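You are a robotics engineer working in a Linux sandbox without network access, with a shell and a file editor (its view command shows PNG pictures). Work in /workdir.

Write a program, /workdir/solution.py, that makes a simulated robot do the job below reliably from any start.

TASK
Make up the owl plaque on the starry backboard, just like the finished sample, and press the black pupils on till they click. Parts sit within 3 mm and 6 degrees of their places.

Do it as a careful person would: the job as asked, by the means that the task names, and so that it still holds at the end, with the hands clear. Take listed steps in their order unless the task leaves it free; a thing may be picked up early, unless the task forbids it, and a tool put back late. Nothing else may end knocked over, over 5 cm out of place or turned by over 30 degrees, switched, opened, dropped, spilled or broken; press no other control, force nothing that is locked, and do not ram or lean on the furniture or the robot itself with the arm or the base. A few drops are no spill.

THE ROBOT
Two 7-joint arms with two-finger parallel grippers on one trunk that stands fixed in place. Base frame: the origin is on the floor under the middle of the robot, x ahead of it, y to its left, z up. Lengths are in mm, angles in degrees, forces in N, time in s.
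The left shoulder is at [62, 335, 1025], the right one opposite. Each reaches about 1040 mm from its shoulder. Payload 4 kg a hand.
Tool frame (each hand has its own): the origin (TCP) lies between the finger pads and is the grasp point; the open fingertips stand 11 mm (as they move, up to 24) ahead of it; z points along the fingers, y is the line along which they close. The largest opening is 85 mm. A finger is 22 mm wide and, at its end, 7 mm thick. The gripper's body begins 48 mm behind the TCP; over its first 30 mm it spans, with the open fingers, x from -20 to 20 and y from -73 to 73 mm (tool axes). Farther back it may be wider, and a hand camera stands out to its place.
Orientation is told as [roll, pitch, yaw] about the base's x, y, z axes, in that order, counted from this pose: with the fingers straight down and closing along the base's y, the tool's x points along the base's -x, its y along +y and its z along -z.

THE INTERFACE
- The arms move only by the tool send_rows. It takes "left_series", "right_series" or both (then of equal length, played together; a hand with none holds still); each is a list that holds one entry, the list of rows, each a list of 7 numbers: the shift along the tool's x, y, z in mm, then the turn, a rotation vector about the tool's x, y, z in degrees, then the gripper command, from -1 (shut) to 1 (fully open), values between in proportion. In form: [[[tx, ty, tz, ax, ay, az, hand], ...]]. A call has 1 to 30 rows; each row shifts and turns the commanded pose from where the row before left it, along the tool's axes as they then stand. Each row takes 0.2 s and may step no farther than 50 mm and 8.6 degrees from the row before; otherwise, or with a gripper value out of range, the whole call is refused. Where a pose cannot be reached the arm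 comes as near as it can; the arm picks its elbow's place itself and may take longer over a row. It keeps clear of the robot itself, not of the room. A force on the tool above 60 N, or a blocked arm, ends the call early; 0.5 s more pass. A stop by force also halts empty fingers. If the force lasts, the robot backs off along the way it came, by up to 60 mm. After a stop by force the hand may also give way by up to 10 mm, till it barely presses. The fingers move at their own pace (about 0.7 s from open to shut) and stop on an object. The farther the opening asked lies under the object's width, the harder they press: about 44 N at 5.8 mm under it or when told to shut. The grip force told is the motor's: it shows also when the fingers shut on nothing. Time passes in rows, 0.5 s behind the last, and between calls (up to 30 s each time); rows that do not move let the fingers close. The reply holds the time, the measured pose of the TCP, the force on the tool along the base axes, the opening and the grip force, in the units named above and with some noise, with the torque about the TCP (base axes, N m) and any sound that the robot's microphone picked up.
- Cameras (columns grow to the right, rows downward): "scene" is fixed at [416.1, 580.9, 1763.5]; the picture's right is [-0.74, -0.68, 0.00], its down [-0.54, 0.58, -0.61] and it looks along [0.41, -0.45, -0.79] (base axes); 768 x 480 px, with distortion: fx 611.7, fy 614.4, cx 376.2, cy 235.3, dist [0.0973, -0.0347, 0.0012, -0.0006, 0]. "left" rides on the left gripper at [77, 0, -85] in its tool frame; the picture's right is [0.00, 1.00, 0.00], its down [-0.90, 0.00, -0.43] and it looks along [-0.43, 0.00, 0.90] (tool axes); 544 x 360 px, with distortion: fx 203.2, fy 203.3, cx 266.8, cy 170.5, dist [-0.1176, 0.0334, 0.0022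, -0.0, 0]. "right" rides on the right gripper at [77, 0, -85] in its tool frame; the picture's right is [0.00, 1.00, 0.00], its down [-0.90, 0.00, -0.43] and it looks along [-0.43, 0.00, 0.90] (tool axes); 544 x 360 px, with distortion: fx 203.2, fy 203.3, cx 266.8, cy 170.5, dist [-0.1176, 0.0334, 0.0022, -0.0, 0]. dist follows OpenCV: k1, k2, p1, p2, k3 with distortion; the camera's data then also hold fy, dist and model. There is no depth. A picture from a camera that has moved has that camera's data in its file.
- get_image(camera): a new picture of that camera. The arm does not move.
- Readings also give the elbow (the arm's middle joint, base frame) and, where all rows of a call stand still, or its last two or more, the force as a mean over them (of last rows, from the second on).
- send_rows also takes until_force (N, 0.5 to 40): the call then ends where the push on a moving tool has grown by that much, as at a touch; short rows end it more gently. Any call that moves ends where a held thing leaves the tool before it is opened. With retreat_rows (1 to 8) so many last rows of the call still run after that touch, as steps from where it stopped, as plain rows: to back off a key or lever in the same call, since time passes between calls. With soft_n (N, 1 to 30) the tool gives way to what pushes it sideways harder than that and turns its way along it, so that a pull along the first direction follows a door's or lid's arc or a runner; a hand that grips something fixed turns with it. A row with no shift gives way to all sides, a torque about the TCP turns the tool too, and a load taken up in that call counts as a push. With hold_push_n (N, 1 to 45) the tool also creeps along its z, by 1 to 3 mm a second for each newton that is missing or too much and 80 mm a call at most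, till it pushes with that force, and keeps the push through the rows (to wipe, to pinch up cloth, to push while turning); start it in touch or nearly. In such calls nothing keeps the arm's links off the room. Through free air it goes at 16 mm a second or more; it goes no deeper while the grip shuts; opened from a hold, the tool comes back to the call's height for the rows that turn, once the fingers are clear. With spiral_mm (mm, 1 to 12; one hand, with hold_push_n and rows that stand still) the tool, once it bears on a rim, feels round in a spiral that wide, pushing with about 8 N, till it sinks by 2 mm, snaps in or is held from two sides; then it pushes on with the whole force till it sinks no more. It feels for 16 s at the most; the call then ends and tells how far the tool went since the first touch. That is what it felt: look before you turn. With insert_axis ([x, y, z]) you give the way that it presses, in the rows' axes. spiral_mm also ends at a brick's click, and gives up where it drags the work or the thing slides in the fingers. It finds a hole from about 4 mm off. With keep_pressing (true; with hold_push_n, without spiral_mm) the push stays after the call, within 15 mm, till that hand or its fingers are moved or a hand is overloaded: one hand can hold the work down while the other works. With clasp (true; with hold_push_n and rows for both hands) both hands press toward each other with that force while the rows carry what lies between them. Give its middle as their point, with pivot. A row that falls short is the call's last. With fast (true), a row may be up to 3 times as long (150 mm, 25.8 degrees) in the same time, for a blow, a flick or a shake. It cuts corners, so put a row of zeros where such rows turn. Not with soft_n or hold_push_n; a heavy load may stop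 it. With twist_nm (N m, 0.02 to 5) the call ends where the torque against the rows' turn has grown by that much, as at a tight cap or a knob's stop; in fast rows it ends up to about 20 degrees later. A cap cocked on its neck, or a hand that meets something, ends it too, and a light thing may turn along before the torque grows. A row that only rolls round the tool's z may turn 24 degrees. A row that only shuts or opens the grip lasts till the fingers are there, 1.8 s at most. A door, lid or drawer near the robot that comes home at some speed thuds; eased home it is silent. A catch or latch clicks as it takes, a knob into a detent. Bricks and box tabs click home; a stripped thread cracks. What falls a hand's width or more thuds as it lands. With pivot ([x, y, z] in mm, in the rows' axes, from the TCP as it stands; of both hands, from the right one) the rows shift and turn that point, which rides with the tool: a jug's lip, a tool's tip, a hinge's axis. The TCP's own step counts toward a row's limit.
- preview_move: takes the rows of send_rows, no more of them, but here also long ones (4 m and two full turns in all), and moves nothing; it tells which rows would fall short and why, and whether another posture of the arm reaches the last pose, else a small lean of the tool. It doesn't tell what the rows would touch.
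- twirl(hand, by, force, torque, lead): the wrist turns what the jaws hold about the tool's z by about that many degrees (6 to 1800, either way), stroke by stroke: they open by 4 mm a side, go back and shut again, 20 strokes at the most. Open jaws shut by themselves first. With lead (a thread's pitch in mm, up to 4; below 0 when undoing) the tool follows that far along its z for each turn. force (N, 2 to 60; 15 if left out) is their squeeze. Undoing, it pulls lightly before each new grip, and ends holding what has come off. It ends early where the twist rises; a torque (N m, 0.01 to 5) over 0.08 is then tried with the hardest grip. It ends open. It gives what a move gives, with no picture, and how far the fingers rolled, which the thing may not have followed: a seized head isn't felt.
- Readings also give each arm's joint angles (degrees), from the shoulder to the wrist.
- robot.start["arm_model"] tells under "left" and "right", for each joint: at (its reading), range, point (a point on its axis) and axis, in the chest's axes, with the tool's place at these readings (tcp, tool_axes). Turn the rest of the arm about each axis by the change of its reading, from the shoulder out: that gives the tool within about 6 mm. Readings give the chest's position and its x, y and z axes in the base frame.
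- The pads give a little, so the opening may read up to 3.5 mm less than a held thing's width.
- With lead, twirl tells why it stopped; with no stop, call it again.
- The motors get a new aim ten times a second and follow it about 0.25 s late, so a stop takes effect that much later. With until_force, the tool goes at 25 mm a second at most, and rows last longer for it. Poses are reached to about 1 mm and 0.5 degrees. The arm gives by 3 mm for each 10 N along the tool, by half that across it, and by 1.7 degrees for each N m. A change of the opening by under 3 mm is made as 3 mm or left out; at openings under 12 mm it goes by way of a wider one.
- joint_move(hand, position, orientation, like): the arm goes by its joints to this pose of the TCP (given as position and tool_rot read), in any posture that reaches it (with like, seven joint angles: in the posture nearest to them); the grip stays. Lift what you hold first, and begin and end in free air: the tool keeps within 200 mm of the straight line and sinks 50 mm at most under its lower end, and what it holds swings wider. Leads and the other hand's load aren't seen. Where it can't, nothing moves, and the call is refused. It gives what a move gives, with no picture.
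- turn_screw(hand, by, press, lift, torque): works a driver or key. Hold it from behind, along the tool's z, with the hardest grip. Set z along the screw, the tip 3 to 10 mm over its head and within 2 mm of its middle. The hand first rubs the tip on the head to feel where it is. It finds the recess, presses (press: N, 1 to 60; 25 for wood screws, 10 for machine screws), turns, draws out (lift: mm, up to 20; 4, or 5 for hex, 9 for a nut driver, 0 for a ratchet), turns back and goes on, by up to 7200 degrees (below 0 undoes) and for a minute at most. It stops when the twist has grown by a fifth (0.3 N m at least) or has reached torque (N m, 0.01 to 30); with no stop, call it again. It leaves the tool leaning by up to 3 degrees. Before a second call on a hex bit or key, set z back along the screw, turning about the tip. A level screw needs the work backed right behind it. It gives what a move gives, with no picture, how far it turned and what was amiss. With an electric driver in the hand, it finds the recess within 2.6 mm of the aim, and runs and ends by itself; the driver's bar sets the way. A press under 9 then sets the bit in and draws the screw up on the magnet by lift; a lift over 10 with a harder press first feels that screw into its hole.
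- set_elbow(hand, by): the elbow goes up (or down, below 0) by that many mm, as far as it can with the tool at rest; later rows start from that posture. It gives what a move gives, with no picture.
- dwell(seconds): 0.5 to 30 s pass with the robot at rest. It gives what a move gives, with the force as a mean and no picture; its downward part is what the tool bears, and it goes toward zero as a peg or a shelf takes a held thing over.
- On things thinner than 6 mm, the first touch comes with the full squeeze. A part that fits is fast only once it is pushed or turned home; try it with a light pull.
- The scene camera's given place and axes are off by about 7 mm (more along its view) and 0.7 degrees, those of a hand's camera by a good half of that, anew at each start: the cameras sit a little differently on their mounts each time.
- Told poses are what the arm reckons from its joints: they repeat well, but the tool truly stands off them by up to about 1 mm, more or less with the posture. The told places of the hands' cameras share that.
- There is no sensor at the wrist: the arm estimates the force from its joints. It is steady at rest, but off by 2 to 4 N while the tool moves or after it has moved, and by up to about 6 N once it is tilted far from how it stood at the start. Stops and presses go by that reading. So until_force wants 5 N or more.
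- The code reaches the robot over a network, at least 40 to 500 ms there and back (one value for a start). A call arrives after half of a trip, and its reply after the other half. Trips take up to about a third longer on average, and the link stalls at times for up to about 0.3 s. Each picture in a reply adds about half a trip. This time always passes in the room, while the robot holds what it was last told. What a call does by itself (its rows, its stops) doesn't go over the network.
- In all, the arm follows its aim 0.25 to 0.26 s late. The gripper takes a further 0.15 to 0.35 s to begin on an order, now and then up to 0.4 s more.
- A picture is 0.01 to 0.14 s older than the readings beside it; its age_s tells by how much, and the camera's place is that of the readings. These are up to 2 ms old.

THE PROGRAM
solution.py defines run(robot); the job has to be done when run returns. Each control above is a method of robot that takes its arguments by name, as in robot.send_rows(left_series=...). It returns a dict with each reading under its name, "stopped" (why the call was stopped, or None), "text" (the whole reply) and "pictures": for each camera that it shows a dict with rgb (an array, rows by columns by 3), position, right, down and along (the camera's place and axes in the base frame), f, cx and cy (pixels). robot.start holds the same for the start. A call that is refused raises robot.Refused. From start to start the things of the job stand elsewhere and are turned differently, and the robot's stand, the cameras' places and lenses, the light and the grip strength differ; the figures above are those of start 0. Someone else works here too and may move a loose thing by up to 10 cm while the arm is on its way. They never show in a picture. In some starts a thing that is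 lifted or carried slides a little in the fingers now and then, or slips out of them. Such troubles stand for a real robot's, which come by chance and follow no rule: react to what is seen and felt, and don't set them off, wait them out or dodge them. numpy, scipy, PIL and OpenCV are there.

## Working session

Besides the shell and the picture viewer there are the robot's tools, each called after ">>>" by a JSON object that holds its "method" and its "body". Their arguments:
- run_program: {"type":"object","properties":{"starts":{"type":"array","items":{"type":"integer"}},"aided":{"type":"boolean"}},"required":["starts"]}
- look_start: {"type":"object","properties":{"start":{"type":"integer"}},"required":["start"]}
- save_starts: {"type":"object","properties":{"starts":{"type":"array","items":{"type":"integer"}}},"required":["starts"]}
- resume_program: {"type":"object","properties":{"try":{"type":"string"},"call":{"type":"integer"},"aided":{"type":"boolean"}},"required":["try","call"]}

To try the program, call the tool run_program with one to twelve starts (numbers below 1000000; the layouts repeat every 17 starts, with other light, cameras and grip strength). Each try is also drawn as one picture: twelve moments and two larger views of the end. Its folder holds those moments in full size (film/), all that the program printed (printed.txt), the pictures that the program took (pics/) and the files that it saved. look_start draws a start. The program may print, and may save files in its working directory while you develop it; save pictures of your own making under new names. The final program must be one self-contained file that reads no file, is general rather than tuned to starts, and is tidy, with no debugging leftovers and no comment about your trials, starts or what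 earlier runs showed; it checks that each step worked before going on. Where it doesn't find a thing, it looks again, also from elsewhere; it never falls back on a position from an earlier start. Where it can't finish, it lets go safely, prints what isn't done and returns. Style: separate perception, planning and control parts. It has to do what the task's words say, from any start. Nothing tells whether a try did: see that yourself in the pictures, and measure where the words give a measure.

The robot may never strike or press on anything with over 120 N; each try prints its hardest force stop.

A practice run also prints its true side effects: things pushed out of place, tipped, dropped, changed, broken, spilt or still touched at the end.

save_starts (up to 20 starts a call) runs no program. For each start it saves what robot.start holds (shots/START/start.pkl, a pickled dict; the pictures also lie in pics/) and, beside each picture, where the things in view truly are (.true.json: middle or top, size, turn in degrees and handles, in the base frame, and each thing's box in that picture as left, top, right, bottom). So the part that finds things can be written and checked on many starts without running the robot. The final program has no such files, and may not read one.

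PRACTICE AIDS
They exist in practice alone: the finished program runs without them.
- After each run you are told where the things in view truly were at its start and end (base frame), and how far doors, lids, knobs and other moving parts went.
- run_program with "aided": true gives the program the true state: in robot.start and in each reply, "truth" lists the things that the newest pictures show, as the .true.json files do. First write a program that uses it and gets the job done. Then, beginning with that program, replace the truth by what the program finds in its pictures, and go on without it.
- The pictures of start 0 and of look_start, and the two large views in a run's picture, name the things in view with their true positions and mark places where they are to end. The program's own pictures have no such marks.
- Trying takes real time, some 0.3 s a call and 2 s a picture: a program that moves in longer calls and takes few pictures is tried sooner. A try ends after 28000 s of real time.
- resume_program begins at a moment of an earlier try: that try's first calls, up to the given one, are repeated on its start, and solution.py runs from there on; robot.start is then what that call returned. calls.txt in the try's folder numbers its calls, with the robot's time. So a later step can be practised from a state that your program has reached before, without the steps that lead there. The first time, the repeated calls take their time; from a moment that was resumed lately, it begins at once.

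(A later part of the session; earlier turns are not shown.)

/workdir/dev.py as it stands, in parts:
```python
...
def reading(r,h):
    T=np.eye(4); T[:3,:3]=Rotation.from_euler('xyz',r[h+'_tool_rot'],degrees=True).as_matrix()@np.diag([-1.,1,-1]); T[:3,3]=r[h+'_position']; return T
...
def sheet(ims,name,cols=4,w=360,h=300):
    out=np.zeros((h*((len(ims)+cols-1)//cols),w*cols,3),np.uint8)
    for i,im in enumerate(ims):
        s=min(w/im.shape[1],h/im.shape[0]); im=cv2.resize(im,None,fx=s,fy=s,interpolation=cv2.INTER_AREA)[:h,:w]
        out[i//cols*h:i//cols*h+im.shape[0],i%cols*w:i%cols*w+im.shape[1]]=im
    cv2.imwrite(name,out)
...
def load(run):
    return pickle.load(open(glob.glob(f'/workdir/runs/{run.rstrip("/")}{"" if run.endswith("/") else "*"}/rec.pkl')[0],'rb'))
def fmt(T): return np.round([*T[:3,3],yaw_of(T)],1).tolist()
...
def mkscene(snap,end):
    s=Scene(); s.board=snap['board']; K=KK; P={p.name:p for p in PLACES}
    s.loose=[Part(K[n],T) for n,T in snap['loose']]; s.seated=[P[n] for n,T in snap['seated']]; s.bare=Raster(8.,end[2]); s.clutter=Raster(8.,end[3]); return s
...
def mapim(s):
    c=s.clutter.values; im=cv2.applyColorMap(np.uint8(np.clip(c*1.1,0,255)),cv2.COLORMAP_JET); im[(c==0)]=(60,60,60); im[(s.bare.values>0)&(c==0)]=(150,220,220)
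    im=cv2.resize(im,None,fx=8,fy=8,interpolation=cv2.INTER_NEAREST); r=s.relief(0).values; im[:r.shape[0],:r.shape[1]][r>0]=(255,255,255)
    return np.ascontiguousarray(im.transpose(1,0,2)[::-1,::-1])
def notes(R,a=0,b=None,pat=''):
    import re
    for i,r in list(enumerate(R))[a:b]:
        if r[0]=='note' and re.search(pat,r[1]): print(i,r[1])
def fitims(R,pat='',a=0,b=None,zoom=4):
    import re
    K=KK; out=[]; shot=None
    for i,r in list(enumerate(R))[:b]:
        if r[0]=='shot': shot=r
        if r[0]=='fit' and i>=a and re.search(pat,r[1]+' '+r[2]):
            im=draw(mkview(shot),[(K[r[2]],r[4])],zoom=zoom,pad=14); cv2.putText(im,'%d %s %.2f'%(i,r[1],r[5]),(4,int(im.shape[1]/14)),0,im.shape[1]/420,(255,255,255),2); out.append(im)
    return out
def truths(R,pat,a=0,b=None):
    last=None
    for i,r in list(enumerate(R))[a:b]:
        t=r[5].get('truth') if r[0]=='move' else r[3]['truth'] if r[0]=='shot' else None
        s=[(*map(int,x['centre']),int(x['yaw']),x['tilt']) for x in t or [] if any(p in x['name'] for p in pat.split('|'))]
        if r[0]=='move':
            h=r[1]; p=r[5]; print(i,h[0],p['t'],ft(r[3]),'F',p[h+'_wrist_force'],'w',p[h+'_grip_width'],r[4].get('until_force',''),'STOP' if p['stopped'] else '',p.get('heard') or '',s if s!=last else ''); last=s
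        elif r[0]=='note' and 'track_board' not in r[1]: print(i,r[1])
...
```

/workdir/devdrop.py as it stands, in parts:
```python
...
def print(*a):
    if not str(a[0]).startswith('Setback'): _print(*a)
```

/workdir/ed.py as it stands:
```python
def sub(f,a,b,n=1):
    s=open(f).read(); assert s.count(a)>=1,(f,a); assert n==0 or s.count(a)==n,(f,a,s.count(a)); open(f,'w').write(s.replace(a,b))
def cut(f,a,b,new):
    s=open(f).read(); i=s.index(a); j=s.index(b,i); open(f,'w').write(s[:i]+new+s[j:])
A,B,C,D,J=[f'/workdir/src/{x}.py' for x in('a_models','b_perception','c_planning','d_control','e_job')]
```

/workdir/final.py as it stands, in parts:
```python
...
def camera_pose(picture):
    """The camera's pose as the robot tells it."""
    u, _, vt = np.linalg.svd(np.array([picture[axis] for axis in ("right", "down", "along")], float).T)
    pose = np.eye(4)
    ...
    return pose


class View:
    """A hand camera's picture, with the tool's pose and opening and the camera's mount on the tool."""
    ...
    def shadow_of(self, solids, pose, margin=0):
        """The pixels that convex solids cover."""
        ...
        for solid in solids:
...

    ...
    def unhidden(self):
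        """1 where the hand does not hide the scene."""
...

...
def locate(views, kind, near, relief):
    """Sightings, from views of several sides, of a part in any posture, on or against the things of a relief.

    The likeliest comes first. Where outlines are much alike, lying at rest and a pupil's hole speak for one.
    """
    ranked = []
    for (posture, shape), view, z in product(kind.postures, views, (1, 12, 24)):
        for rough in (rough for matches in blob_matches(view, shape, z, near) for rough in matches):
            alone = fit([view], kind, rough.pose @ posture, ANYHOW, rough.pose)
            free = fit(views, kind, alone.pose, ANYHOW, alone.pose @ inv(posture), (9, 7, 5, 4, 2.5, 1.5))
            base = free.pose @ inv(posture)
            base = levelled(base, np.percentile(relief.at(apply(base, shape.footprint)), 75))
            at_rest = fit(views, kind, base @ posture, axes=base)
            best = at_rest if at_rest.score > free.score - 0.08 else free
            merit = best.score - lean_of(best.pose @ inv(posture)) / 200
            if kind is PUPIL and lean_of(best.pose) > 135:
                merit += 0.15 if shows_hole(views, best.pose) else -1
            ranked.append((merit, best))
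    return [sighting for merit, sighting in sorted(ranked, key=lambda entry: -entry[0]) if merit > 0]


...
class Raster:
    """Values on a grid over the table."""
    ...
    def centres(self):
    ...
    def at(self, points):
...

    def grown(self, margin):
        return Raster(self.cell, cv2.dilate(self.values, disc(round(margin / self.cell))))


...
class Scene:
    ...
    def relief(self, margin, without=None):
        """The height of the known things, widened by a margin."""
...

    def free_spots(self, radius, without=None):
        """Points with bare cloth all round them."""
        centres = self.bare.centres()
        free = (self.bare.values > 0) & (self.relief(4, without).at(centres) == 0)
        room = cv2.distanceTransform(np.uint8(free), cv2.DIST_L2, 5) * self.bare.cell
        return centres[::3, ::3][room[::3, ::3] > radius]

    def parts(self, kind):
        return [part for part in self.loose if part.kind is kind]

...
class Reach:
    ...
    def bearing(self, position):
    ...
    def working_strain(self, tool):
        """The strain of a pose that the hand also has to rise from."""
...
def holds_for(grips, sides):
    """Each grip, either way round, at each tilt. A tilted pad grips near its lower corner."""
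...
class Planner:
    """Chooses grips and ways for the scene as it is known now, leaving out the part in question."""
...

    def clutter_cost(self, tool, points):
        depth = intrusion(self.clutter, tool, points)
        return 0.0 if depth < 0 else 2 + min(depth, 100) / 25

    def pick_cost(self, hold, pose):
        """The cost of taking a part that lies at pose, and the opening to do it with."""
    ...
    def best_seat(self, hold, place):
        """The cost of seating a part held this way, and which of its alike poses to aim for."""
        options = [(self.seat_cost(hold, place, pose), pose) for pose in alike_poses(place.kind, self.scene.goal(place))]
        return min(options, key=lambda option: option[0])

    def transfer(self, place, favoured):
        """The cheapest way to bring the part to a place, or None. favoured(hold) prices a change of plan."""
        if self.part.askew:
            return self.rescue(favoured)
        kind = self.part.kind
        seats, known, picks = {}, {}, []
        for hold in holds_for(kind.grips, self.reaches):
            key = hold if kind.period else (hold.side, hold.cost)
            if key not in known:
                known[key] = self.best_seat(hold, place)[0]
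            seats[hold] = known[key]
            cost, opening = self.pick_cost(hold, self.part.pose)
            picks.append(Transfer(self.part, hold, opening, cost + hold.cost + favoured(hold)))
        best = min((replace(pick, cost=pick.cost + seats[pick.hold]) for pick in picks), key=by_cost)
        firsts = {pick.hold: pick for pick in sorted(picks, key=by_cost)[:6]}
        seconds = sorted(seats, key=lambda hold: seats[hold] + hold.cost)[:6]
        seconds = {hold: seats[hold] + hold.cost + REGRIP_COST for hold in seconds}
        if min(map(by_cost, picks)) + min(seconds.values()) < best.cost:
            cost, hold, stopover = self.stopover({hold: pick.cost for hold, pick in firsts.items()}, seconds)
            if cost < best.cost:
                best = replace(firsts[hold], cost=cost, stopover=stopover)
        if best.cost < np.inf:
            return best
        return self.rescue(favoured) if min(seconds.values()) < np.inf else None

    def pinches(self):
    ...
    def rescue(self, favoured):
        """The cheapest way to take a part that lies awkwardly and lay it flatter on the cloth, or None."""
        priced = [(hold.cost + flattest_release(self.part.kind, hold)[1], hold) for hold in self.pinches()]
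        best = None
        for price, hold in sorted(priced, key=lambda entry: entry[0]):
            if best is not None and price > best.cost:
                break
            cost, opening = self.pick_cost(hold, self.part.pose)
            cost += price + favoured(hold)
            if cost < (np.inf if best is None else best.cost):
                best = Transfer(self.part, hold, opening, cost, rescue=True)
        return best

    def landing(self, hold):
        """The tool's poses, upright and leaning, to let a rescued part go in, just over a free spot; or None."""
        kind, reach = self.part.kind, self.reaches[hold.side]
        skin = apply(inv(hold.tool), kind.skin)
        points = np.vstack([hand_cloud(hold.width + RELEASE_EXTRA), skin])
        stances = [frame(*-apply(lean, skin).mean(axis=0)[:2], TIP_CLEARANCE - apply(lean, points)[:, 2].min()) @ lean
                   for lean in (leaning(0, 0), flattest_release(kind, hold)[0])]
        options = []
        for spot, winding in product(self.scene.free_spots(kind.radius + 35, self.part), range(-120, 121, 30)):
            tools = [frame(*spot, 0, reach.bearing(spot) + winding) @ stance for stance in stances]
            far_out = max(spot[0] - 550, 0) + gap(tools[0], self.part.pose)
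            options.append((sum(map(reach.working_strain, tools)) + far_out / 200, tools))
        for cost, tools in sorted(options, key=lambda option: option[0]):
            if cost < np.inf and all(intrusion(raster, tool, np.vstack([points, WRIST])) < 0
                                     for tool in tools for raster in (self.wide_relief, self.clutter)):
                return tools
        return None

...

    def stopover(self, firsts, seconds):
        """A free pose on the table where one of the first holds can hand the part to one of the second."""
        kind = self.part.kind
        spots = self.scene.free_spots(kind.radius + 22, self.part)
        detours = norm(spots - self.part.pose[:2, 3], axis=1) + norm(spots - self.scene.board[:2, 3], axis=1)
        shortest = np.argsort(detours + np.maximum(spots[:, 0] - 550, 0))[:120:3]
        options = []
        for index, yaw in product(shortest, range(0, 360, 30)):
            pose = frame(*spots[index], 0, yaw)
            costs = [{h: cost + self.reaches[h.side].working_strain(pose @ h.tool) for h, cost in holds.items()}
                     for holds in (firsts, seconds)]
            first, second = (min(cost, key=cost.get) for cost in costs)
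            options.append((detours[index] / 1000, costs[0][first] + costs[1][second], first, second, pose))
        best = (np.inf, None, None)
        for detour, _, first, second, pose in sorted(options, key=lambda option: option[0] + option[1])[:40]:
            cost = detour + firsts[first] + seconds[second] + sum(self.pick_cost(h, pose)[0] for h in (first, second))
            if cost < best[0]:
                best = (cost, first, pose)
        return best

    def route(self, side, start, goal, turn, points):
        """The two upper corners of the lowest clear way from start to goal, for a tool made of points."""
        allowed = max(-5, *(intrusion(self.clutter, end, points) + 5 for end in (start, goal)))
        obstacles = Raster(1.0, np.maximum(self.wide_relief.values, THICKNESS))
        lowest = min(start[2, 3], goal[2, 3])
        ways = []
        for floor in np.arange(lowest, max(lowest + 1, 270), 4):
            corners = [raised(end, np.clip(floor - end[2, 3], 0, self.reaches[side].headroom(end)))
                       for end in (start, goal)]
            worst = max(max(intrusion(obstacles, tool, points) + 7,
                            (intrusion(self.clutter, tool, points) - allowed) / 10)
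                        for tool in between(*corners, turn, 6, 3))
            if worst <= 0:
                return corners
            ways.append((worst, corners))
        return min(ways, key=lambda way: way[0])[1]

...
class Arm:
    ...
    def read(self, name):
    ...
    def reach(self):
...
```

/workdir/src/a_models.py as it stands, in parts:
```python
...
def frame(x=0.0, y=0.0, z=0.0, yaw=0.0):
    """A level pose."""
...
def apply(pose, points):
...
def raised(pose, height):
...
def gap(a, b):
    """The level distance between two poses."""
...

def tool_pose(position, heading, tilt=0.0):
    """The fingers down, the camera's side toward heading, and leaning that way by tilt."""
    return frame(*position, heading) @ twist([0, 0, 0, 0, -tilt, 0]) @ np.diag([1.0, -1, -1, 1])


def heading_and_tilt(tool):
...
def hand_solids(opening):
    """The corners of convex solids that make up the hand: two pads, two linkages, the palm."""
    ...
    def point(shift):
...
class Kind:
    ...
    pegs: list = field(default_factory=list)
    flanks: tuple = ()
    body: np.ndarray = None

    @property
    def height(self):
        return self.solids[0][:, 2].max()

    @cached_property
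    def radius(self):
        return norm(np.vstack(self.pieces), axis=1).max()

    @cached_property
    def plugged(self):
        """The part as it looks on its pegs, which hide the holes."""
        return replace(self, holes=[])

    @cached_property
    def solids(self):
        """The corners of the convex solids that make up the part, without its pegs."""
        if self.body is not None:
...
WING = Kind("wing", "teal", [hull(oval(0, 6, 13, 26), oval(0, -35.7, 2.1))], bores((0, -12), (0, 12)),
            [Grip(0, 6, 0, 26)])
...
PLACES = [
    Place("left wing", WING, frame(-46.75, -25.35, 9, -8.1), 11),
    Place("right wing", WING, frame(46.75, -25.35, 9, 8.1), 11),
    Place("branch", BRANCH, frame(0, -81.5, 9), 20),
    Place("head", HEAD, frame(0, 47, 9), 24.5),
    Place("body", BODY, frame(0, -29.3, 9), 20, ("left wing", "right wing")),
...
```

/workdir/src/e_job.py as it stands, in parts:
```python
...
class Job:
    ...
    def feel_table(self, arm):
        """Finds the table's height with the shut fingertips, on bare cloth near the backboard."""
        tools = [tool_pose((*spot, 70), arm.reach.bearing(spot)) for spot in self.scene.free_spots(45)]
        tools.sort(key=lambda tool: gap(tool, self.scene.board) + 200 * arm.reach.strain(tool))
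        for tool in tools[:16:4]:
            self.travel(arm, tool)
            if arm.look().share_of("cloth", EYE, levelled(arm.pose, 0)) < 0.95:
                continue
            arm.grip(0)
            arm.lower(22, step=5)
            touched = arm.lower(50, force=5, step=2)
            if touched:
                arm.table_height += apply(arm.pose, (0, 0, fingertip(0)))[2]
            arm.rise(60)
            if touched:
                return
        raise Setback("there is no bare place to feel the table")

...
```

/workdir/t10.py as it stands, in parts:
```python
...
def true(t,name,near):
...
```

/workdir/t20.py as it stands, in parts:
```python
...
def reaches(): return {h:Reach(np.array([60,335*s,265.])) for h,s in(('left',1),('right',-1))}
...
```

```bash
cd /workdir; cat off.py | head -30; cat shots/111/pics/000_left.json
```

```text
import numpy as np, cv2, pickle
from scipy.spatial.transform import Rotation as Rot
from scipy.optimize import least_squares
class V:
    def __init__(s,p,cal=None):
        s.rgb=p['rgb']; s.p0=np.array(p['position'],float)
        R=np.array([p['right'],p['down'],p['along']],float).T; u,_,vt=np.linalg.svd(R); s.R0=u@vt
        s.K=np.array([[p['f'],0,p['cx']],[0,p['fy'],p['cy']],[0,0,1.]]); s.d=np.array(p['dist'],float); s.set(np.zeros(6) if cal is None else cal)
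    def set(s,cal):
        s.p=s.p0+s.R0@cal[:3]; s.R=s.R0@Rot.from_rotvec(cal[3:6],degrees=True).as_matrix(); return s
    def proj(s,P):
        c=(np.asarray(P,float)-s.p)@s.R; x=c[...,0]/c[...,2]; y=c[...,1]/c[...,2]; r=x*x+y*y
        k1,k2,p1,p2,k3=s.d; f=1+r*(k1+r*(k2+r*k3))
        return np.stack([s.K[0,0]*(x*f+2*p1*x*y+p2*(r+2*x*x))+s.K[0,2],s.K[1,1]*(y*f+p1*(r+2*y*y)+2*p2*x*y)+s.K[1,2]],-1)
    def ray(s,uv):
        n=cv2.undistortPointsIter(np.asarray(uv,float).reshape(-1,1,2),s.K,s.d,None,None,(3,30,1e-9)).reshape(-1,2)
        return np.c_[n,np.ones(len(n))]@s.R.T
    def plane(s,uv,z):
        r=s.ray(uv); return s.p+r*((z-s.p[2])/r[:,2])[:,None]
    def ortho(s,c,yaw,z,w,h,res):
        xs=(np.arange(int(w/res))+.5)*res-w/2; ys=h/2-(np.arange(int(h/res))+.5)*res
        X,Y=np.meshgrid(xs,ys); a=np.radians(yaw)
        P=np.stack([c[0]+X*np.cos(a)-Y*np.sin(a),c[1]+X*np.sin(a)+Y*np.cos(a),np.full_like(X,z)],-1)
        uv=s.proj(P).astype(np.float32)
        return cv2.remap(s.rgb,uv[...,0],uv[...,1],cv2.INTER_CUBIC)
def stars(rgb):
    f=rgb.astype(np.float32); r,g,b=f[...,0],f[...,1],f[...,2]
    blue=((b>1.25*r)&(b>1.1*g)&(b>40)).astype(np.uint8)
    n,l,st,_=cv2.connectedComponentsWithStats(blue)
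    m=(l==1+np.argmax(st[1:,4])).astype(np.uint8)
{"position": [298.6, 33.0, 1114.0], "right": [0.001, 1.0, 0.0019], "down": [0.9024, -0.0017, 0.4308], "along": [0.4308, 0.0013, -0.9024], "f": 203.2, "cx": 266.8, "cy": 170.5, "fy": 203.3, "dist": [-0.1176, 0.0334, 0.0022, -0.0, 0], "model": "radial", "age_s": 0.126}
```

```bash
cd /workdir && cat > col2.py <<'P'
from dev import *
import os
np.set_printoptions(suppress=True,linewidth=200)
rows=[]
for s in sorted(map(int,os.listdir('shots'))):
    d=pickle.load(open(f'shots/{s}/start.pkl','rb'))
    for h in ('left','right'):
        p=d['pictures'][h]; rgb=p['rgb']; tool=reading(d,h); v=View(p,raised(tool,-760),inv(tool)@camera_pose(p),85.)
        T=json.load(open(f'shots/{s}/pics/000_{h}.true.json'))['things']; e={'id':(s,h),'parts':[]}; tb=[]
        hand=cv2.erode(v.shadow_of(hand_solids(85.)[2:],v.tool),np.ones((15,15)))>0
        px=rgb[hand].astype(float); px=px[px.max(1)<130]; e['hand']=np.median(px,0); e['handmean']=px[(px.sum(1)<np.percentile(px.sum(1),80))].mean(0)
        for t in T[:13]:
            if 'box' not in t: continue
            l,tp,r,bt=t['box']; n=t['name']
            if l<8 or r>536 or tp<6 or v.unhidden[tp:bt,l:r].min()<1: continue
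            cx,cy=(l+r)//2,(tp+bt)//2
            k={'starry backboard':15,'wooden owl body':5,'wooden owl head':6,'wooden eye disc':4,'wooden heart':4}.get(n,2)
            q=rgb[cy-k:cy+k+1,cx-k:cx+k+1].reshape(-1,3).astype(float)
            o=np.argsort(q.sum(1)); q=q[o[len(o)//2:-max(1,len(o)//8)]] if n!='pupil button' else q[o[:len(o)//2]]
            e['parts'].append((n,np.median(q,0))); tb.append(np.median(rgb[tp-4:bt+4,l-6:l-3].reshape(-1,3),0))
        if tb: e['cloth']=np.median(tb,0); rows.append(e)
pickle.dump(rows,open('v/col.pkl','wb'))
P
python3 col2.py; cat > col3.py <<'P'
import pickle,numpy as np,cv2,collections
np.set_printoptions(suppress=True,linewidth=200)
rows=pickle.load(open('v/col.pkl','rb')); print(len(rows))
def show(name,gain):
    print('==',name); D=collections.defaultdict(list)
    for e in rows:
        g=gain(e)
        for n,c in e['parts']+[('cloth',e['cloth']),('hand',e['handmean'])]: D[n].append(c*g)
    for n,c in D.items():
        c=np.array(c,np.float32); hsv=cv2.cvtColor(c[None]/255,cv2.COLOR_RGB2HSV)[0]; hsv[:,0]=np.where(hsv[:,0]>300,hsv[:,0]-360,hsv[:,0]); q=[0,2,50,98,100]
        print('%-18s'%n,len(c),'H',np.round(np.percentile(hsv[:,0],q)),'S',np.round(np.percentile(hsv[:,1],q),2),'V',np.round(np.percentile(hsv[:,2],q),2))
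show('raw',lambda e:1)
ref=np.median([e['handmean']/e['handmean'][1] for e in rows],0); print(ref)
show('hand',lambda e:ref*e['handmean'][1]/e['handmean'])
rc=np.median([e['cloth'] for e in rows],0); print(rc)
show('cloth',lambda e:rc/e['cloth'])
print([ (e['id'],e['cloth'],e['handmean'].round(1)) for e in rows if e['id'][0]==111])
P
python3 col3.py
```

```text
274
== raw
wooden branch      146 H [ 73.  85.  97. 107. 109.] S [0.4  0.4  0.48 0.53 0.55] V [0.31 0.42 0.57 0.78 0.8 ]
wooden owl body    206 H [22. 22. 25. 28. 30.] S [0.32 0.41 0.56 0.63 0.67] V [0.37 0.49 0.64 0.88 0.98]
wooden owl head    173 H [21. 22. 25. 28. 30.] S [0.33 0.39 0.5  0.59 0.62] V [0.43 0.51 0.65 0.94 0.99]
wooden owl wing    438 H [164. 167. 176. 184. 187.] S [0.36 0.38 0.49 0.55 0.58] V [0.42 0.48 0.63 0.86 0.96]
wooden owl feet    236 H [20. 21. 24. 29. 36.] S [0.47 0.55 0.7  0.78 0.8 ] V [0.52 0.61 0.85 1.   1.  ]
wooden heart       221 H [-22. -18.  -6.   2.  33.] S [0.14 0.21 0.33 0.39 0.43] V [0.51 0.69 0.9  1.   1.  ]
wooden owl beak    255 H [20. 21. 24. 29. 32.] S [0.45 0.54 0.68 0.75 0.78] V [0.51 0.59 0.8  0.99 1.  ]
wooden eye disc    454 H [-60.   0.  47. 185. 260.] S [0.   0.   0.07 0.17 0.25] V [0.55 0.75 0.94 1.   1.  ]
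pupil button       432 H [-60.  19.  43.  67. 270.] S [0.   0.04 0.42 0.84 0.95] V [0.09 0.11 0.19 0.3  0.35]
cloth              274 H [39. 42. 47. 53. 56.] S [0.43 0.53 0.6  0.65 0.68] V [0.5  0.63 0.8  1.   1.  ]
hand               274 H [ -2.  24.  37. 100. 234.] S [0.02 0.04 0.19 0.34 0.38] V [0.08 0.09 0.13 0.19 0.21]
starry backboard   82 H [215. 215. 218. 222. 222.] S [0.28 0.34 0.47 0.55 0.57] V [0.36 0.41 0.55 0.69 0.8 ]
[1.08084083 1.         0.8788427 ]
== hand
wooden branch      146 H [ 90.  92.  96. 103. 107.] S [0.37 0.41 0.48 0.52 0.52] V [0.31 0.42 0.57 0.78 0.8 ]
wooden owl body    206 H [23. 23. 25. 27. 28.] S [0.41 0.43 0.56 0.62 0.63] V [0.38 0.5  0.63 0.89 0.98]
wooden owl head    173 H [22. 22. 25. 27. 28.] S [0.37 0.41 0.49 0.57 0.6 ] V [0.44 0.51 0.66 0.94 0.98]
wooden owl wing    438 H [164. 169. 176. 185. 188.] S [0.34 0.39 0.48 0.55 0.58] V [0.42 0.48 0.63 0.86 0.96]
wooden owl feet    236 H [20. 21. 24. 30. 36.] S [0.44 0.56 0.7  0.76 0.79] V [0.54 0.63 0.84 1.02 1.05]
wooden heart       221 H [-21. -19.  -6.   0.  32.] S [0.13 0.23 0.33 0.37 0.41] V [0.53 0.68 0.89 1.03 1.06]
wooden owl beak    255 H [21. 22. 24. 30. 40.] S [0.28 0.53 0.68 0.75 0.76] V [0.53 0.6  0.8  0.99 1.01]
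wooden eye disc    454 H [-53.   8.  45. 220. 252.] S [0.   0.01 0.08 0.17 0.19] V [0.57 0.74 0.94 1.07 1.1 ]
pupil button       432 H [-39.  17.  43.  65. 271.] S [0.01 0.04 0.42 0.84 0.95] V [0.1  0.11 0.19 0.31 0.35]
cloth              274 H [42. 44. 46. 51. 78.] S [0.32 0.54 0.6  0.63 0.65] V [0.51 0.64 0.79 1.01 1.04]
hand               274 H [36. 36. 36. 36. 36.] S [0.19 0.19 0.19 0.19 0.19] V [0.09 0.09 0.12 0.18 0.2 ]
starry backboard   82 H [216. 216. 219. 221. 221.] S [0.33 0.39 0.48 0.54 0.56] V [0.39 0.4  0.55 0.75 0.8 ]
[204.75 177.    80.75]
== cloth
wooden branch      146 H [ 62.  86.  96. 100. 101.] S [0.42 0.43 0.49 0.53 0.58] V [0.49 0.51 0.56 0.65 0.67]
wooden owl body    206 H [21. 24. 25. 28. 28.] S [0.44 0.47 0.57 0.61 0.69] V [0.56 0.58 0.64 0.75 0.79]
wooden owl head    173 H [22. 23. 25. 27. 28.] S [0.4  0.43 0.5  0.59 0.61] V [0.57 0.6  0.67 0.77 0.81]
wooden owl wing    438 H [150. 164. 173. 180. 183.] S [0.3  0.37 0.48 0.54 0.55] V [0.47 0.55 0.64 0.73 0.76]
wooden owl feet    236 H [21. 21. 24. 28. 34.] S [0.5  0.58 0.7  0.77 0.79] V [0.63 0.68 0.84 0.94 1.02]
wooden heart       221 H [-13. -10.  -3.   6.  33.] S [0.17 0.25 0.33 0.36 0.43] V [0.78 0.8  0.88 0.96 1.03]
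wooden owl beak    255 H [21. 22. 25. 29. 32.] S [0.52 0.57 0.69 0.75 0.78] V [0.63 0.67 0.8  0.93 0.98]
wooden eye disc    454 H [-35.  27.  46. 140. 221.] S [0.01 0.03 0.09 0.15 0.38] V [0.77 0.8  0.94 1.04 1.11]
pupil button       432 H [-20.  23.  43.  53. 297.] S [0.02 0.06 0.44 0.85 0.95] V [0.11 0.12 0.19 0.28 0.3 ]
cloth              274 H [47. 47. 47. 47. 47.] S [0.61 0.61 0.61 0.61 0.61] V [0.8 0.8 0.8 0.8 0.8]
hand               274 H [25. 30. 38. 46. 53.] S [0.08 0.13 0.2  0.3  0.57] V [0.09 0.1  0.13 0.16 0.17]
starry backboard   82 H [213. 215. 218. 220. 221.] S [0.31 0.33 0.47 0.52 0.54] V [0.42 0.45 0.56 0.62 0.64]
[((111, 'left'), array([255., 239., 145.]), array([51.4, 40.3, 31.7])), ((111, 'right'), array([253., 230., 116.]), array([48.5, 43.7, 36.6]))]
```

```bash
cd /workdir && python3 - <<'P'
from dev import *
R=load('020_start106/')
truths(R,'eye',338,350)
ims=fitims(R,'see_grip eye',330,380)
R2=load('020_start102/')
notes(R2,60,140,'PLAN|LOCATE'); notes(R2,700,900,'PLAN.*wing.*None|ENGAGE')
R3=load('020_start107/')
last=None
for i,r in enumerate(R3):
    t=r[5].get('truth') if r[0]=='move' else r[3]['truth'] if r[0]=='shot' else None
    for x in t or []:
        if 'backboard' in x['name'] and (last is None or norm(np.subtract(x['centre'],last))>1.5): print(i,x['centre'],x['yaw'],end=' | '); last=x['centre']
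sheet(ims,'v/a.png',cols=3,w=400,h=400)
P
```

```text
338 PLAN left eye disc right at [532.0, 131.5, 0.0, 0.0] w38 head/tilt [45.0, 8.0] cost 1.6 stop None
339 r 409.8 [530.0, 129.3, 79.8, 44.8, 7.7] F [-0.8, -0.3, 2.6] w 85.3    [(530, 131, 764, -147, 0), (608, -412, 764, 151, 0)]
341 PLAN left eye disc right at [529.6, 130.2, 0.0, 0.2] w38 head/tilt [45.0, 8.0] cost 0.9 stop None
342 r 411.8 [527.1, 127.7, 43.6, 45.3, 8.3] F [-2.4, 0.2, 2.0] w 54.5    
343 r 413.9 [527.2, 128.5, 25.1, 45.3, 8.2] F [-1.7, 0.4, 2.0] w 54.5 6.0   
344 r 415.7 [527.0, 128.4, 25.9, 45.3, 8.2] F [-1.3, 0.3, 2.5] w 35.6    [(534, 135, 765, -155, 1), (608, -412, 764, 151, 0)]
347   fit see_grip eye disc 0.00 d=[-0.38, -0.17, 0.19, 0.02, -0.0, -0.31]
348 SETBACK in pick: the eye disc does not sit in the fingers as planned
349 r 417.3 [527.0, 128.5, 26.0, 45.3, 8.3] F [-1.3, 0.4, 2.5] w 42.4    [(533, 135, 764, -156, 0), (608, -412, 764, 151, 0)]
60 PLAN left wing right at [639.1, -257.1, 0.0, 45.8] w26 head/tilt [136.0, 8.0] cost 2.6 stop None
64 PLAN left wing right at [639.5, -257.6, 0.0, 46.0] w26 head/tilt [136.0, 8.0] cost 1.6 stop None
91 PLAN right wing left at [702.8, 51.3, 0.0, 17.8] w70 head/tilt [15.0, 0.0] cost 1.8 stop RESCUE
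95 PLAN right wing left at [703.9, 51.6, 0.0, 17.6] w70 head/tilt [15.0, 0.0] cost 0.8 stop RESCUE
112 LOCATE wing near [658.1, 370.0, 2.4, 5.9]: [([657.9, 369.5, -0.4, 6.4], 0, 1.0), ([657.9, 369.5, -0.4, 6.4], 0, 1.0)]
118 PLAN right wing left at [657.9, 369.5, 0.0, 6.4] w70 head/tilt [8.0, 0.0] cost 0.7 stop RESCUE
121 PLAN right wing left at [658.0, 369.3, 0.0, 6.4] w70 head/tilt [8.0, 0.0] cost 0.0 stop RESCUE
137 LOCATE wing near [657.6, 370.0, 1.7, 1.8]: [([657.4, 369.5, -0.8, 1.6], 0, 1.0), ([657.4, 369.5, -0.8, 1.6], 0, 1.0)]
727 ENGAGE branch left True misses [] at [0.6, -0.4, -0.2] rel 0.0
758 ENGAGE head right True misses [] at [-0.1, 0.0, 0.4] rel 0.0
791 ENGAGE feet right True misses [] at [0.3, -0.4, 0.0] rel 0.0
813 PLAN right wing right at [657.9, 224.7, 0.0, -59.9] w26 head/tilt [30.0, 24.0] cost 5.7 stop None
817 PLAN right wing right at [657.5, 224.6, 0.0, -60.1] w26 head/tilt [30.0, 24.0] cost 4.7 stop None
838 ENGAGE right wing right True misses [] at [0.0, 0.2, -0.2] rel 0.0
868 ENGAGE body left True misses [] at [-0.1, -0.1, 9.1] rel 9.9
0 [567.0, 37.0, 777.0] -90.0 | 29 [572.0, 67.0, 777.0] -91.0 | 90 [572.0, 65.0, 777.0] -91.0 | 190 [570.0, 65.0, 777.0] -90.0 | 301 [569.0, 63.0, 777.0] -90.0 | 425 [569.0, 61.0, 777.0] -90.0 | 
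```

View /workdir/v/a.png

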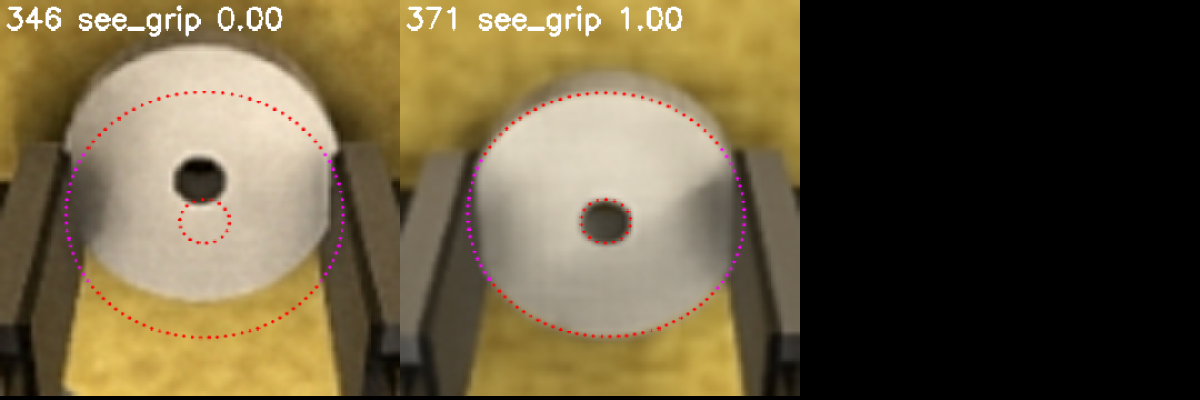

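```bash
cd /workdir && python3 - <<'P'
from dev import *
from t20 import reaches
R=load('020_start102/')
ims=[]
for idx in (94,120):
    sh=[r for i,r in enumerate(R) if r[0]=='shot' and i<=idx][-1]
    sc=mkscene(sh[3]['scene'],R[-1]); part=sc.parts(WING)[0]; place=PLACES[1]; P=Planner(sc,reaches(),part)
    print(fmt(part.pose),fmt(sc.board))
    for h in holds_for(WING.grips,P.reaches):
        pc=P.pick_cost(h,part.pose)[0]; s=P.best_seat(h,place)[0]
        if pc<99 or s<99: print(h.side,np.round(heading_and_tilt(h.tool)),'pick %.1f seat %.1f'%(pc,s),'hold',h.cost)
    spots=sc.free_spots(WING.radius+22,part); print(len(spots),spots.astype(int).tolist()[:60])
cv2.imwrite('v/a.png',cv2.resize(mapim(sc),None,fx=.8,fy=.8))
P
```

```text
[702.8, 51.3, 0.0, 17.8] [755.0, -91.5, 0.1, -89.0]
left [90.  0.] pick 1.4 seat inf hold 0.0
left [90. -8.] pick 0.8 seat inf hold 0.8
left [ 90. -16.] pick 0.8 seat inf hold 2.5
left [-90.   0.] pick 0.6 seat inf hold 0.0
left [-90.   8.] pick 0.1 seat inf hold 0.3
left [-90.  16.] pick 0.0 seat inf hold 1.1
left [-90.  24.] pick 0.0 seat inf hold 2.6
left [-90.  30.] pick 0.0 seat inf hold 4.0
right [90.  0.] pick inf seat 0.8 hold 0.0
right [90.  8.] pick inf seat 0.0 hold 0.3
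right [90. 16.] pick inf seat 0.0 hold 1.1
right [90. 24.] pick inf seat 1.6 hold 2.6
115 [[658, -760], [682, -760], [706, -760], [730, -760], [754, -760], [778, -760], [802, -760], [826, -760], [850, -760], [874, -760], [898, -760], [922, -760], [946, -760], [658, -736], [682, -736], [706, -736], [730, -736], [754, -736], [778, -736], [802, -736], [826, -736], [850, -736], [874, -736], [898, -736], [922, -736], [946, -736], [658, -712], [682, -712], [706, -712], [730, -712], [754, -712], [778, -712], [802, -712], [826, -712], [850, -712], [874, -712], [898, -712], [922, -712], [658, -688], [682, -688], [706, -688], [730, -688], [754, -688], [778, -688], [802, -688], [826, -688], [850, -688], [874, -688], [898, -688], [658, -664], [682, -664], [706, -664], [730, -664], [754, -664], [778, -664], [802, -664], [826, -664], [850, -664], [874, -664], [658, -640]]
[657.9, 369.5, 0.0, 6.4] [754.5, -92.0, 0.0, -89.2]
left [90.  0.] pick 0.2 seat inf hold 0.0
left [90.  8.] pick 0.2 seat inf hold 0.3
left [90. 16.] pick 0.2 seat inf hold 1.1
left [90. 24.] pick 0.2 seat inf hold 2.6
left [90. 30.] pick 0.2 seat inf hold 4.0
left [90. -8.] pick 0.2 seat inf hold 0.8
left [ 90. -16.] pick 0.2 seat inf hold 2.5
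left [-90.   0.] pick 0.2 seat inf hold 0.0
left [-90.   8.] pick 0.2 seat inf hold 0.3
left [-90.  16.] pick 0.2 seat inf hold 1.1
left [-90.  24.] pick 0.2 seat inf hold 2.6
left [-90.  30.] pick 0.2 seat inf hold 4.0
left [-90.  -8.] pick 0.1 seat inf hold 0.8
left [-90. -16.] pick 0.2 seat inf hold 2.5
right [90.  0.] pick inf seat 0.8 hold 0.0
right [90.  8.] pick inf seat 0.0 hold 0.3
right [90. 16.] pick inf seat 0.0 hold 1.1
right [90. 24.] pick inf seat 1.6 hold 2.6
115 [[658, -760], [682, -760], [706, -760], [730, -760], [754, -760], [778, -760], [802, -760], [826, -760], [850, -760], [874, -760], [898, -760], [922, -760], [946, -760], [658, -736], [682, -736], [706, -736], [730, -736], [754, -736], [778, -736], [802, -736], [826, -736], [850, -736], [874, -736], [898, -736], [922, -736], [946, -736], [658, -712], [682, -712], [706, -712], [730, -712], [754, -712], [778, -712], [802, -712], [826, -712], [850, -712], [874, -712], [898, -712], [922, -712], [658, -688], [682, -688], [706, -688], [730, -688], [754, -688], [778, -688], [802, -688], [826, -688], [850, -688], [874, -688], [898, -688], [658, -664], [682, -664], [706, -664], [730, -664], [754, -664], [778, -664], [802, -664], [826, -664], [850, -664], [874, -664], [658, -640]]
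```

View /workdir/v/a.png

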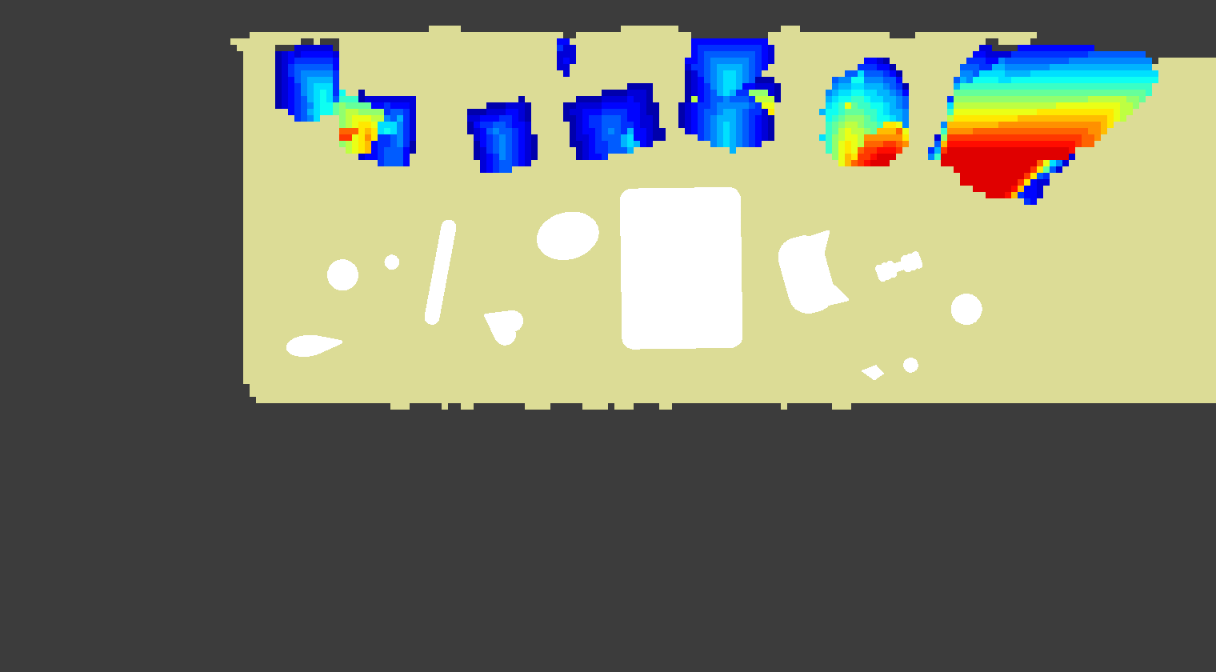

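```bash
cd /workdir && grep -n "free_spots" src/*.py && python3 - <<'P'
from ed import *
cut(C,'    def free_spots(self, radius, without=None):','    def parts(self, kind):','''    def room(self, without=None):
        """How far the bare cloth stretches all round each point."""
        free = (self.bare.values > 0) & (self.relief(4, without).at(self.bare.centres()) == 0)
        return Raster(self.bare.cell, cv2.distanceTransform(np.uint8(free), cv2.DIST_L2, 5) * self.bare.cell)

''')
sub(B,'''    def grown(self, margin):''','''    def spots_over(self, value):
        """A coarse grid of the points with more than a value."""
        return self.centres()[::3, ::3][self.values[::3, ::3] > value]

    def grown(self, margin):''')
sub(J,'self.scene.free_spots(45)','self.scene.room().spots_over(45)')
sub(C,'''    def clutter_cost(self, tool, points):''','''    @cached_property
    def room(self):
        return self.scene.room(self.part)

    def clutter_cost(self, tool, points):''')
sub(C,'''        if best.cost < np.inf:
            return best
        return self.rescue(favoured) if min(seconds.values()) < np.inf else None
''','''        if best.cost < np.inf:
            return best
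        return self.rescue(favoured) if min(map(by_cost, picks)) == np.inf else None
''')
sub(C,'''        for spot, winding in product(self.scene.free_spots(kind.radius + 35, self.part), range(-120, 121, 30)):
            tools = [frame(*spot, 0, reach.bearing(spot) + winding) @ stance for stance in stances]
            far_out = max(spot[0] - 550, 0) + gap(tools[0], self.part.pose)
            options.append((sum(map(reach.working_strain, tools)) + far_out / 200, tools))
''','''        for spot, winding in product(self.room.spots_over(kind.radius + 12), range(-120, 121, 30)):
            tools = [frame(*spot, 0, reach.bearing(spot) + winding) @ stance for stance in stances]
            far_out = max(spot[0] - 550, 0) + gap(tools[0], self.part.pose)
            cramped = max(kind.radius + 35 - self.room.at(spot), 0)
            options.append((sum(map(reach.working_strain, tools)) + far_out / 200 + cramped / 8, tools))
''')
cut(C,'    def stopover(self, firsts, seconds):','    def route(','''    def stopover(self, firsts, seconds):
        """A free pose on the table where one of the first holds can hand the part to one of the second.

        Both map holds to their costs. It gives the whole cost, the first hold and the pose.
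        """
        spots = self.room.spots_over(20)
        detours = norm(spots - self.part.pose[:2, 3], axis=1) + norm(spots - self.scene.board[:2, 3], axis=1)
        options = []
        for index, yaw in product(np.argsort(detours + np.maximum(spots[:, 0] - 550, 0))[:200], range(0, 360, 30)):
            pose = frame(*spots[index], 0, yaw)
            margin = self.room.at(apply(pose, self.part.kind.footprint)).min()
            if margin > 12:
                options.append((detours[index] / 1000 + max(30 - margin, 0) / 12, pose))
        priced = []
        for cost, pose in sorted(options, key=by_first)[:600]:
            costs = [{h: price + self.reaches[h.side].working_strain(pose @ h.tool) for h, price in holds.items()}
                     for holds in (firsts, seconds)]
            first, second = (min(prices, key=prices.get) for prices in costs)
            priced.append((cost + costs[0][first] + costs[1][second], cost, first, second, pose))
        best = (np.inf, None, None)
        for _, cost, first, second, pose in sorted(priced, key=by_first)[:40]:
            cost += firsts[first] + seconds[second] + sum(self.pick_cost(h, pose)[0] for h in (first, second))
            if cost < best[0]:
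                best = (cost, first, pose)
        return best

''')
s=open(C).read()
for k in ('key=lambda option: option[0]','key=lambda entry: entry[0]','key=lambda way: way[0]'): s=s.replace(k,'key=by_first')
open(C,'w').write(s)
sub(B,'sorted(ranked, key=lambda entry: -entry[0])','sorted(ranked, key=by_first, reverse=True)')
sub(A,'''def tool_pose(''','''def by_first(entry):
    return entry[0]


def tool_pose(''')
P
cat > t21.py <<'P'
from dev import *
from t20 import reaches
import sys
# plans a whole job offline from each run's first scene, with the costs
for d in sys.argv[1:]:
    R=load(d+'/'); sh=[r for r in R if r[0]=='shot' and 'approach' in r[3]['by']]
    if not sh: continue
    sc=mkscene(sh[0][3]['scene'],R[-1]); out=[]; t0=time.time()
    for place in PLACES:
        o=[t for t in (Planner(sc,reaches(),p).transfer(place,lambda h:0) for p in sc.parts(place.kind)) if t]
        if not o: out.append(place.name+' NONE'); sc.loose.remove(sc.parts(place.kind)[0]); sc.seated.append(place); continue
        t=min(o,key=by_cost); out.append('%s%.1f%s'%(t.hold.side[0],t.cost,'R' if t.rescue else '' if t.stopover is None else 'S%s'%np.int32(t.stopover[:2,3]).tolist())); sc.loose.remove(t.part); sc.seated.append(place)
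    print(d,int(d.split('start')[1])%17,' '.join(out),'%.0fs'%(time.time()-t0))
P
python3 t21.py $(ls runs | grep -E '^020') 014_start{10,11,12,13,14} 2>&1 | cut -c1-260; ls runs | grep -E '^01[1-4]' | tr '\n' ' '
```

```text
src/c_planning.py:112:    def free_spots(self, radius, without=None):
src/c_planning.py:418:        for spot, winding in product(self.scene.free_spots(kind.radius + 35, self.part), range(-120, 121, 30)):
src/c_planning.py:444:        spots = self.scene.free_spots(kind.radius + 22, self.part)
src/e_job.py:120:        tools = [tool_pose((*spot, 70), arm.reach.bearing(spot)) for spot in self.scene.free_spots(45)]
020_start100 15 l0.0 r0.0 l0.1 l4.4 l2.3 r2.1 l0.3 r3.4 l0.3 l1.1 l0.3 r0.5 0s
020_start101 16 l0.5 l3.6S[634, 320] l0.1 r0.9 l2.2 r0.1 l0.8 l0.0 l0.0 l0.3 l0.0 r0.3 1s
020_start102 0 r1.5 l4.0S[634, 32] l1.8 r6.6 l7.0 r0.3 l3.7S[634, 56] r1.2 r1.8 l5.0 r1.8 l4.8 1s
020_start103 1 l0.4 r0.3 l0.3 r3.9 l2.3 r5.8 l0.3 r2.9 l1.0 r3.5 l0.7 r7.6 0s
020_start104 2 r0.8 l0.7 l0.0 r0.3 l2.2 r0.4 l1.1 l0.1 r0.0 l0.0 r0.4 r1.6 0s
020_start105 3 l0.2 r0.3 l0.6 r0.0 l2.2 l0.3 l0.0 r0.9 r0.0 r0.2 l0.0 r0.0 0s
020_start106 4 l0.2 r0.1 l0.1 r1.2 l2.3 r0.2 l0.1 r1.2 r0.8 r1.0 l0.5 r0.5 0s
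020_start107 5 l0.6 r0.7 l0.0 r0.4 r2.4 l0.0 r0.0 l0.7 l0.0 l0.0 l0.0 r0.4 0s
020_start108 6 r1.6 r3.6S[610, -256] l0.1 r0.6 l2.6 r0.0 r0.0 r0.7 r0.3 r0.5 l1.1 r6.2 1s
020_start109 7 l0.1 l0.1 l0.2 r0.0 l2.3 r0.1 r0.3 r0.7 l0.0 l0.3 l0.0 r0.0 0s
020_start110 8 l0.0 r0.3 r0.0 r0.7 l2.2 r0.0 r0.3 r0.2 r0.4 r0.6 r0.2 l0.5 0s
Traceback (most recent call last):
  File "/workdir/t21.py", line 6, in <module>
    R=load(d+'/'); sh=[r for r in R if r[0]=='shot' and 'approach' in r[3]['by']]
  File "/workdir/dev.py", line 33, in load
    return pickle.load(open(glob.glob(f'/workdir/runs/{run.rstrip("/")}{"" if run.endswith("/") else "*"}/rec.pkl')[0],'rb'))
                            ~~~~~~~~~~~~~~~~~~~~~~~~~~~~~~~~~~~~~~~~~~~~~~~~~~~~~~~~~~~~~~~~~~~~~~~~~~~~~~~~~~~~~~~^^^
IndexError: list index out of range
011_start0 011_start13 011_start2 011_start8 012_start1 012_start10 012_start11 012_start12 012_start14 012_start15 012_start2 012_start3 012_start4 012_start5 012_start7 012_start9 013_start3 014_start0 014_start11 014_start13 014_start14 014_start16 014_start4 014_start6 014_start8 014_start9 
```

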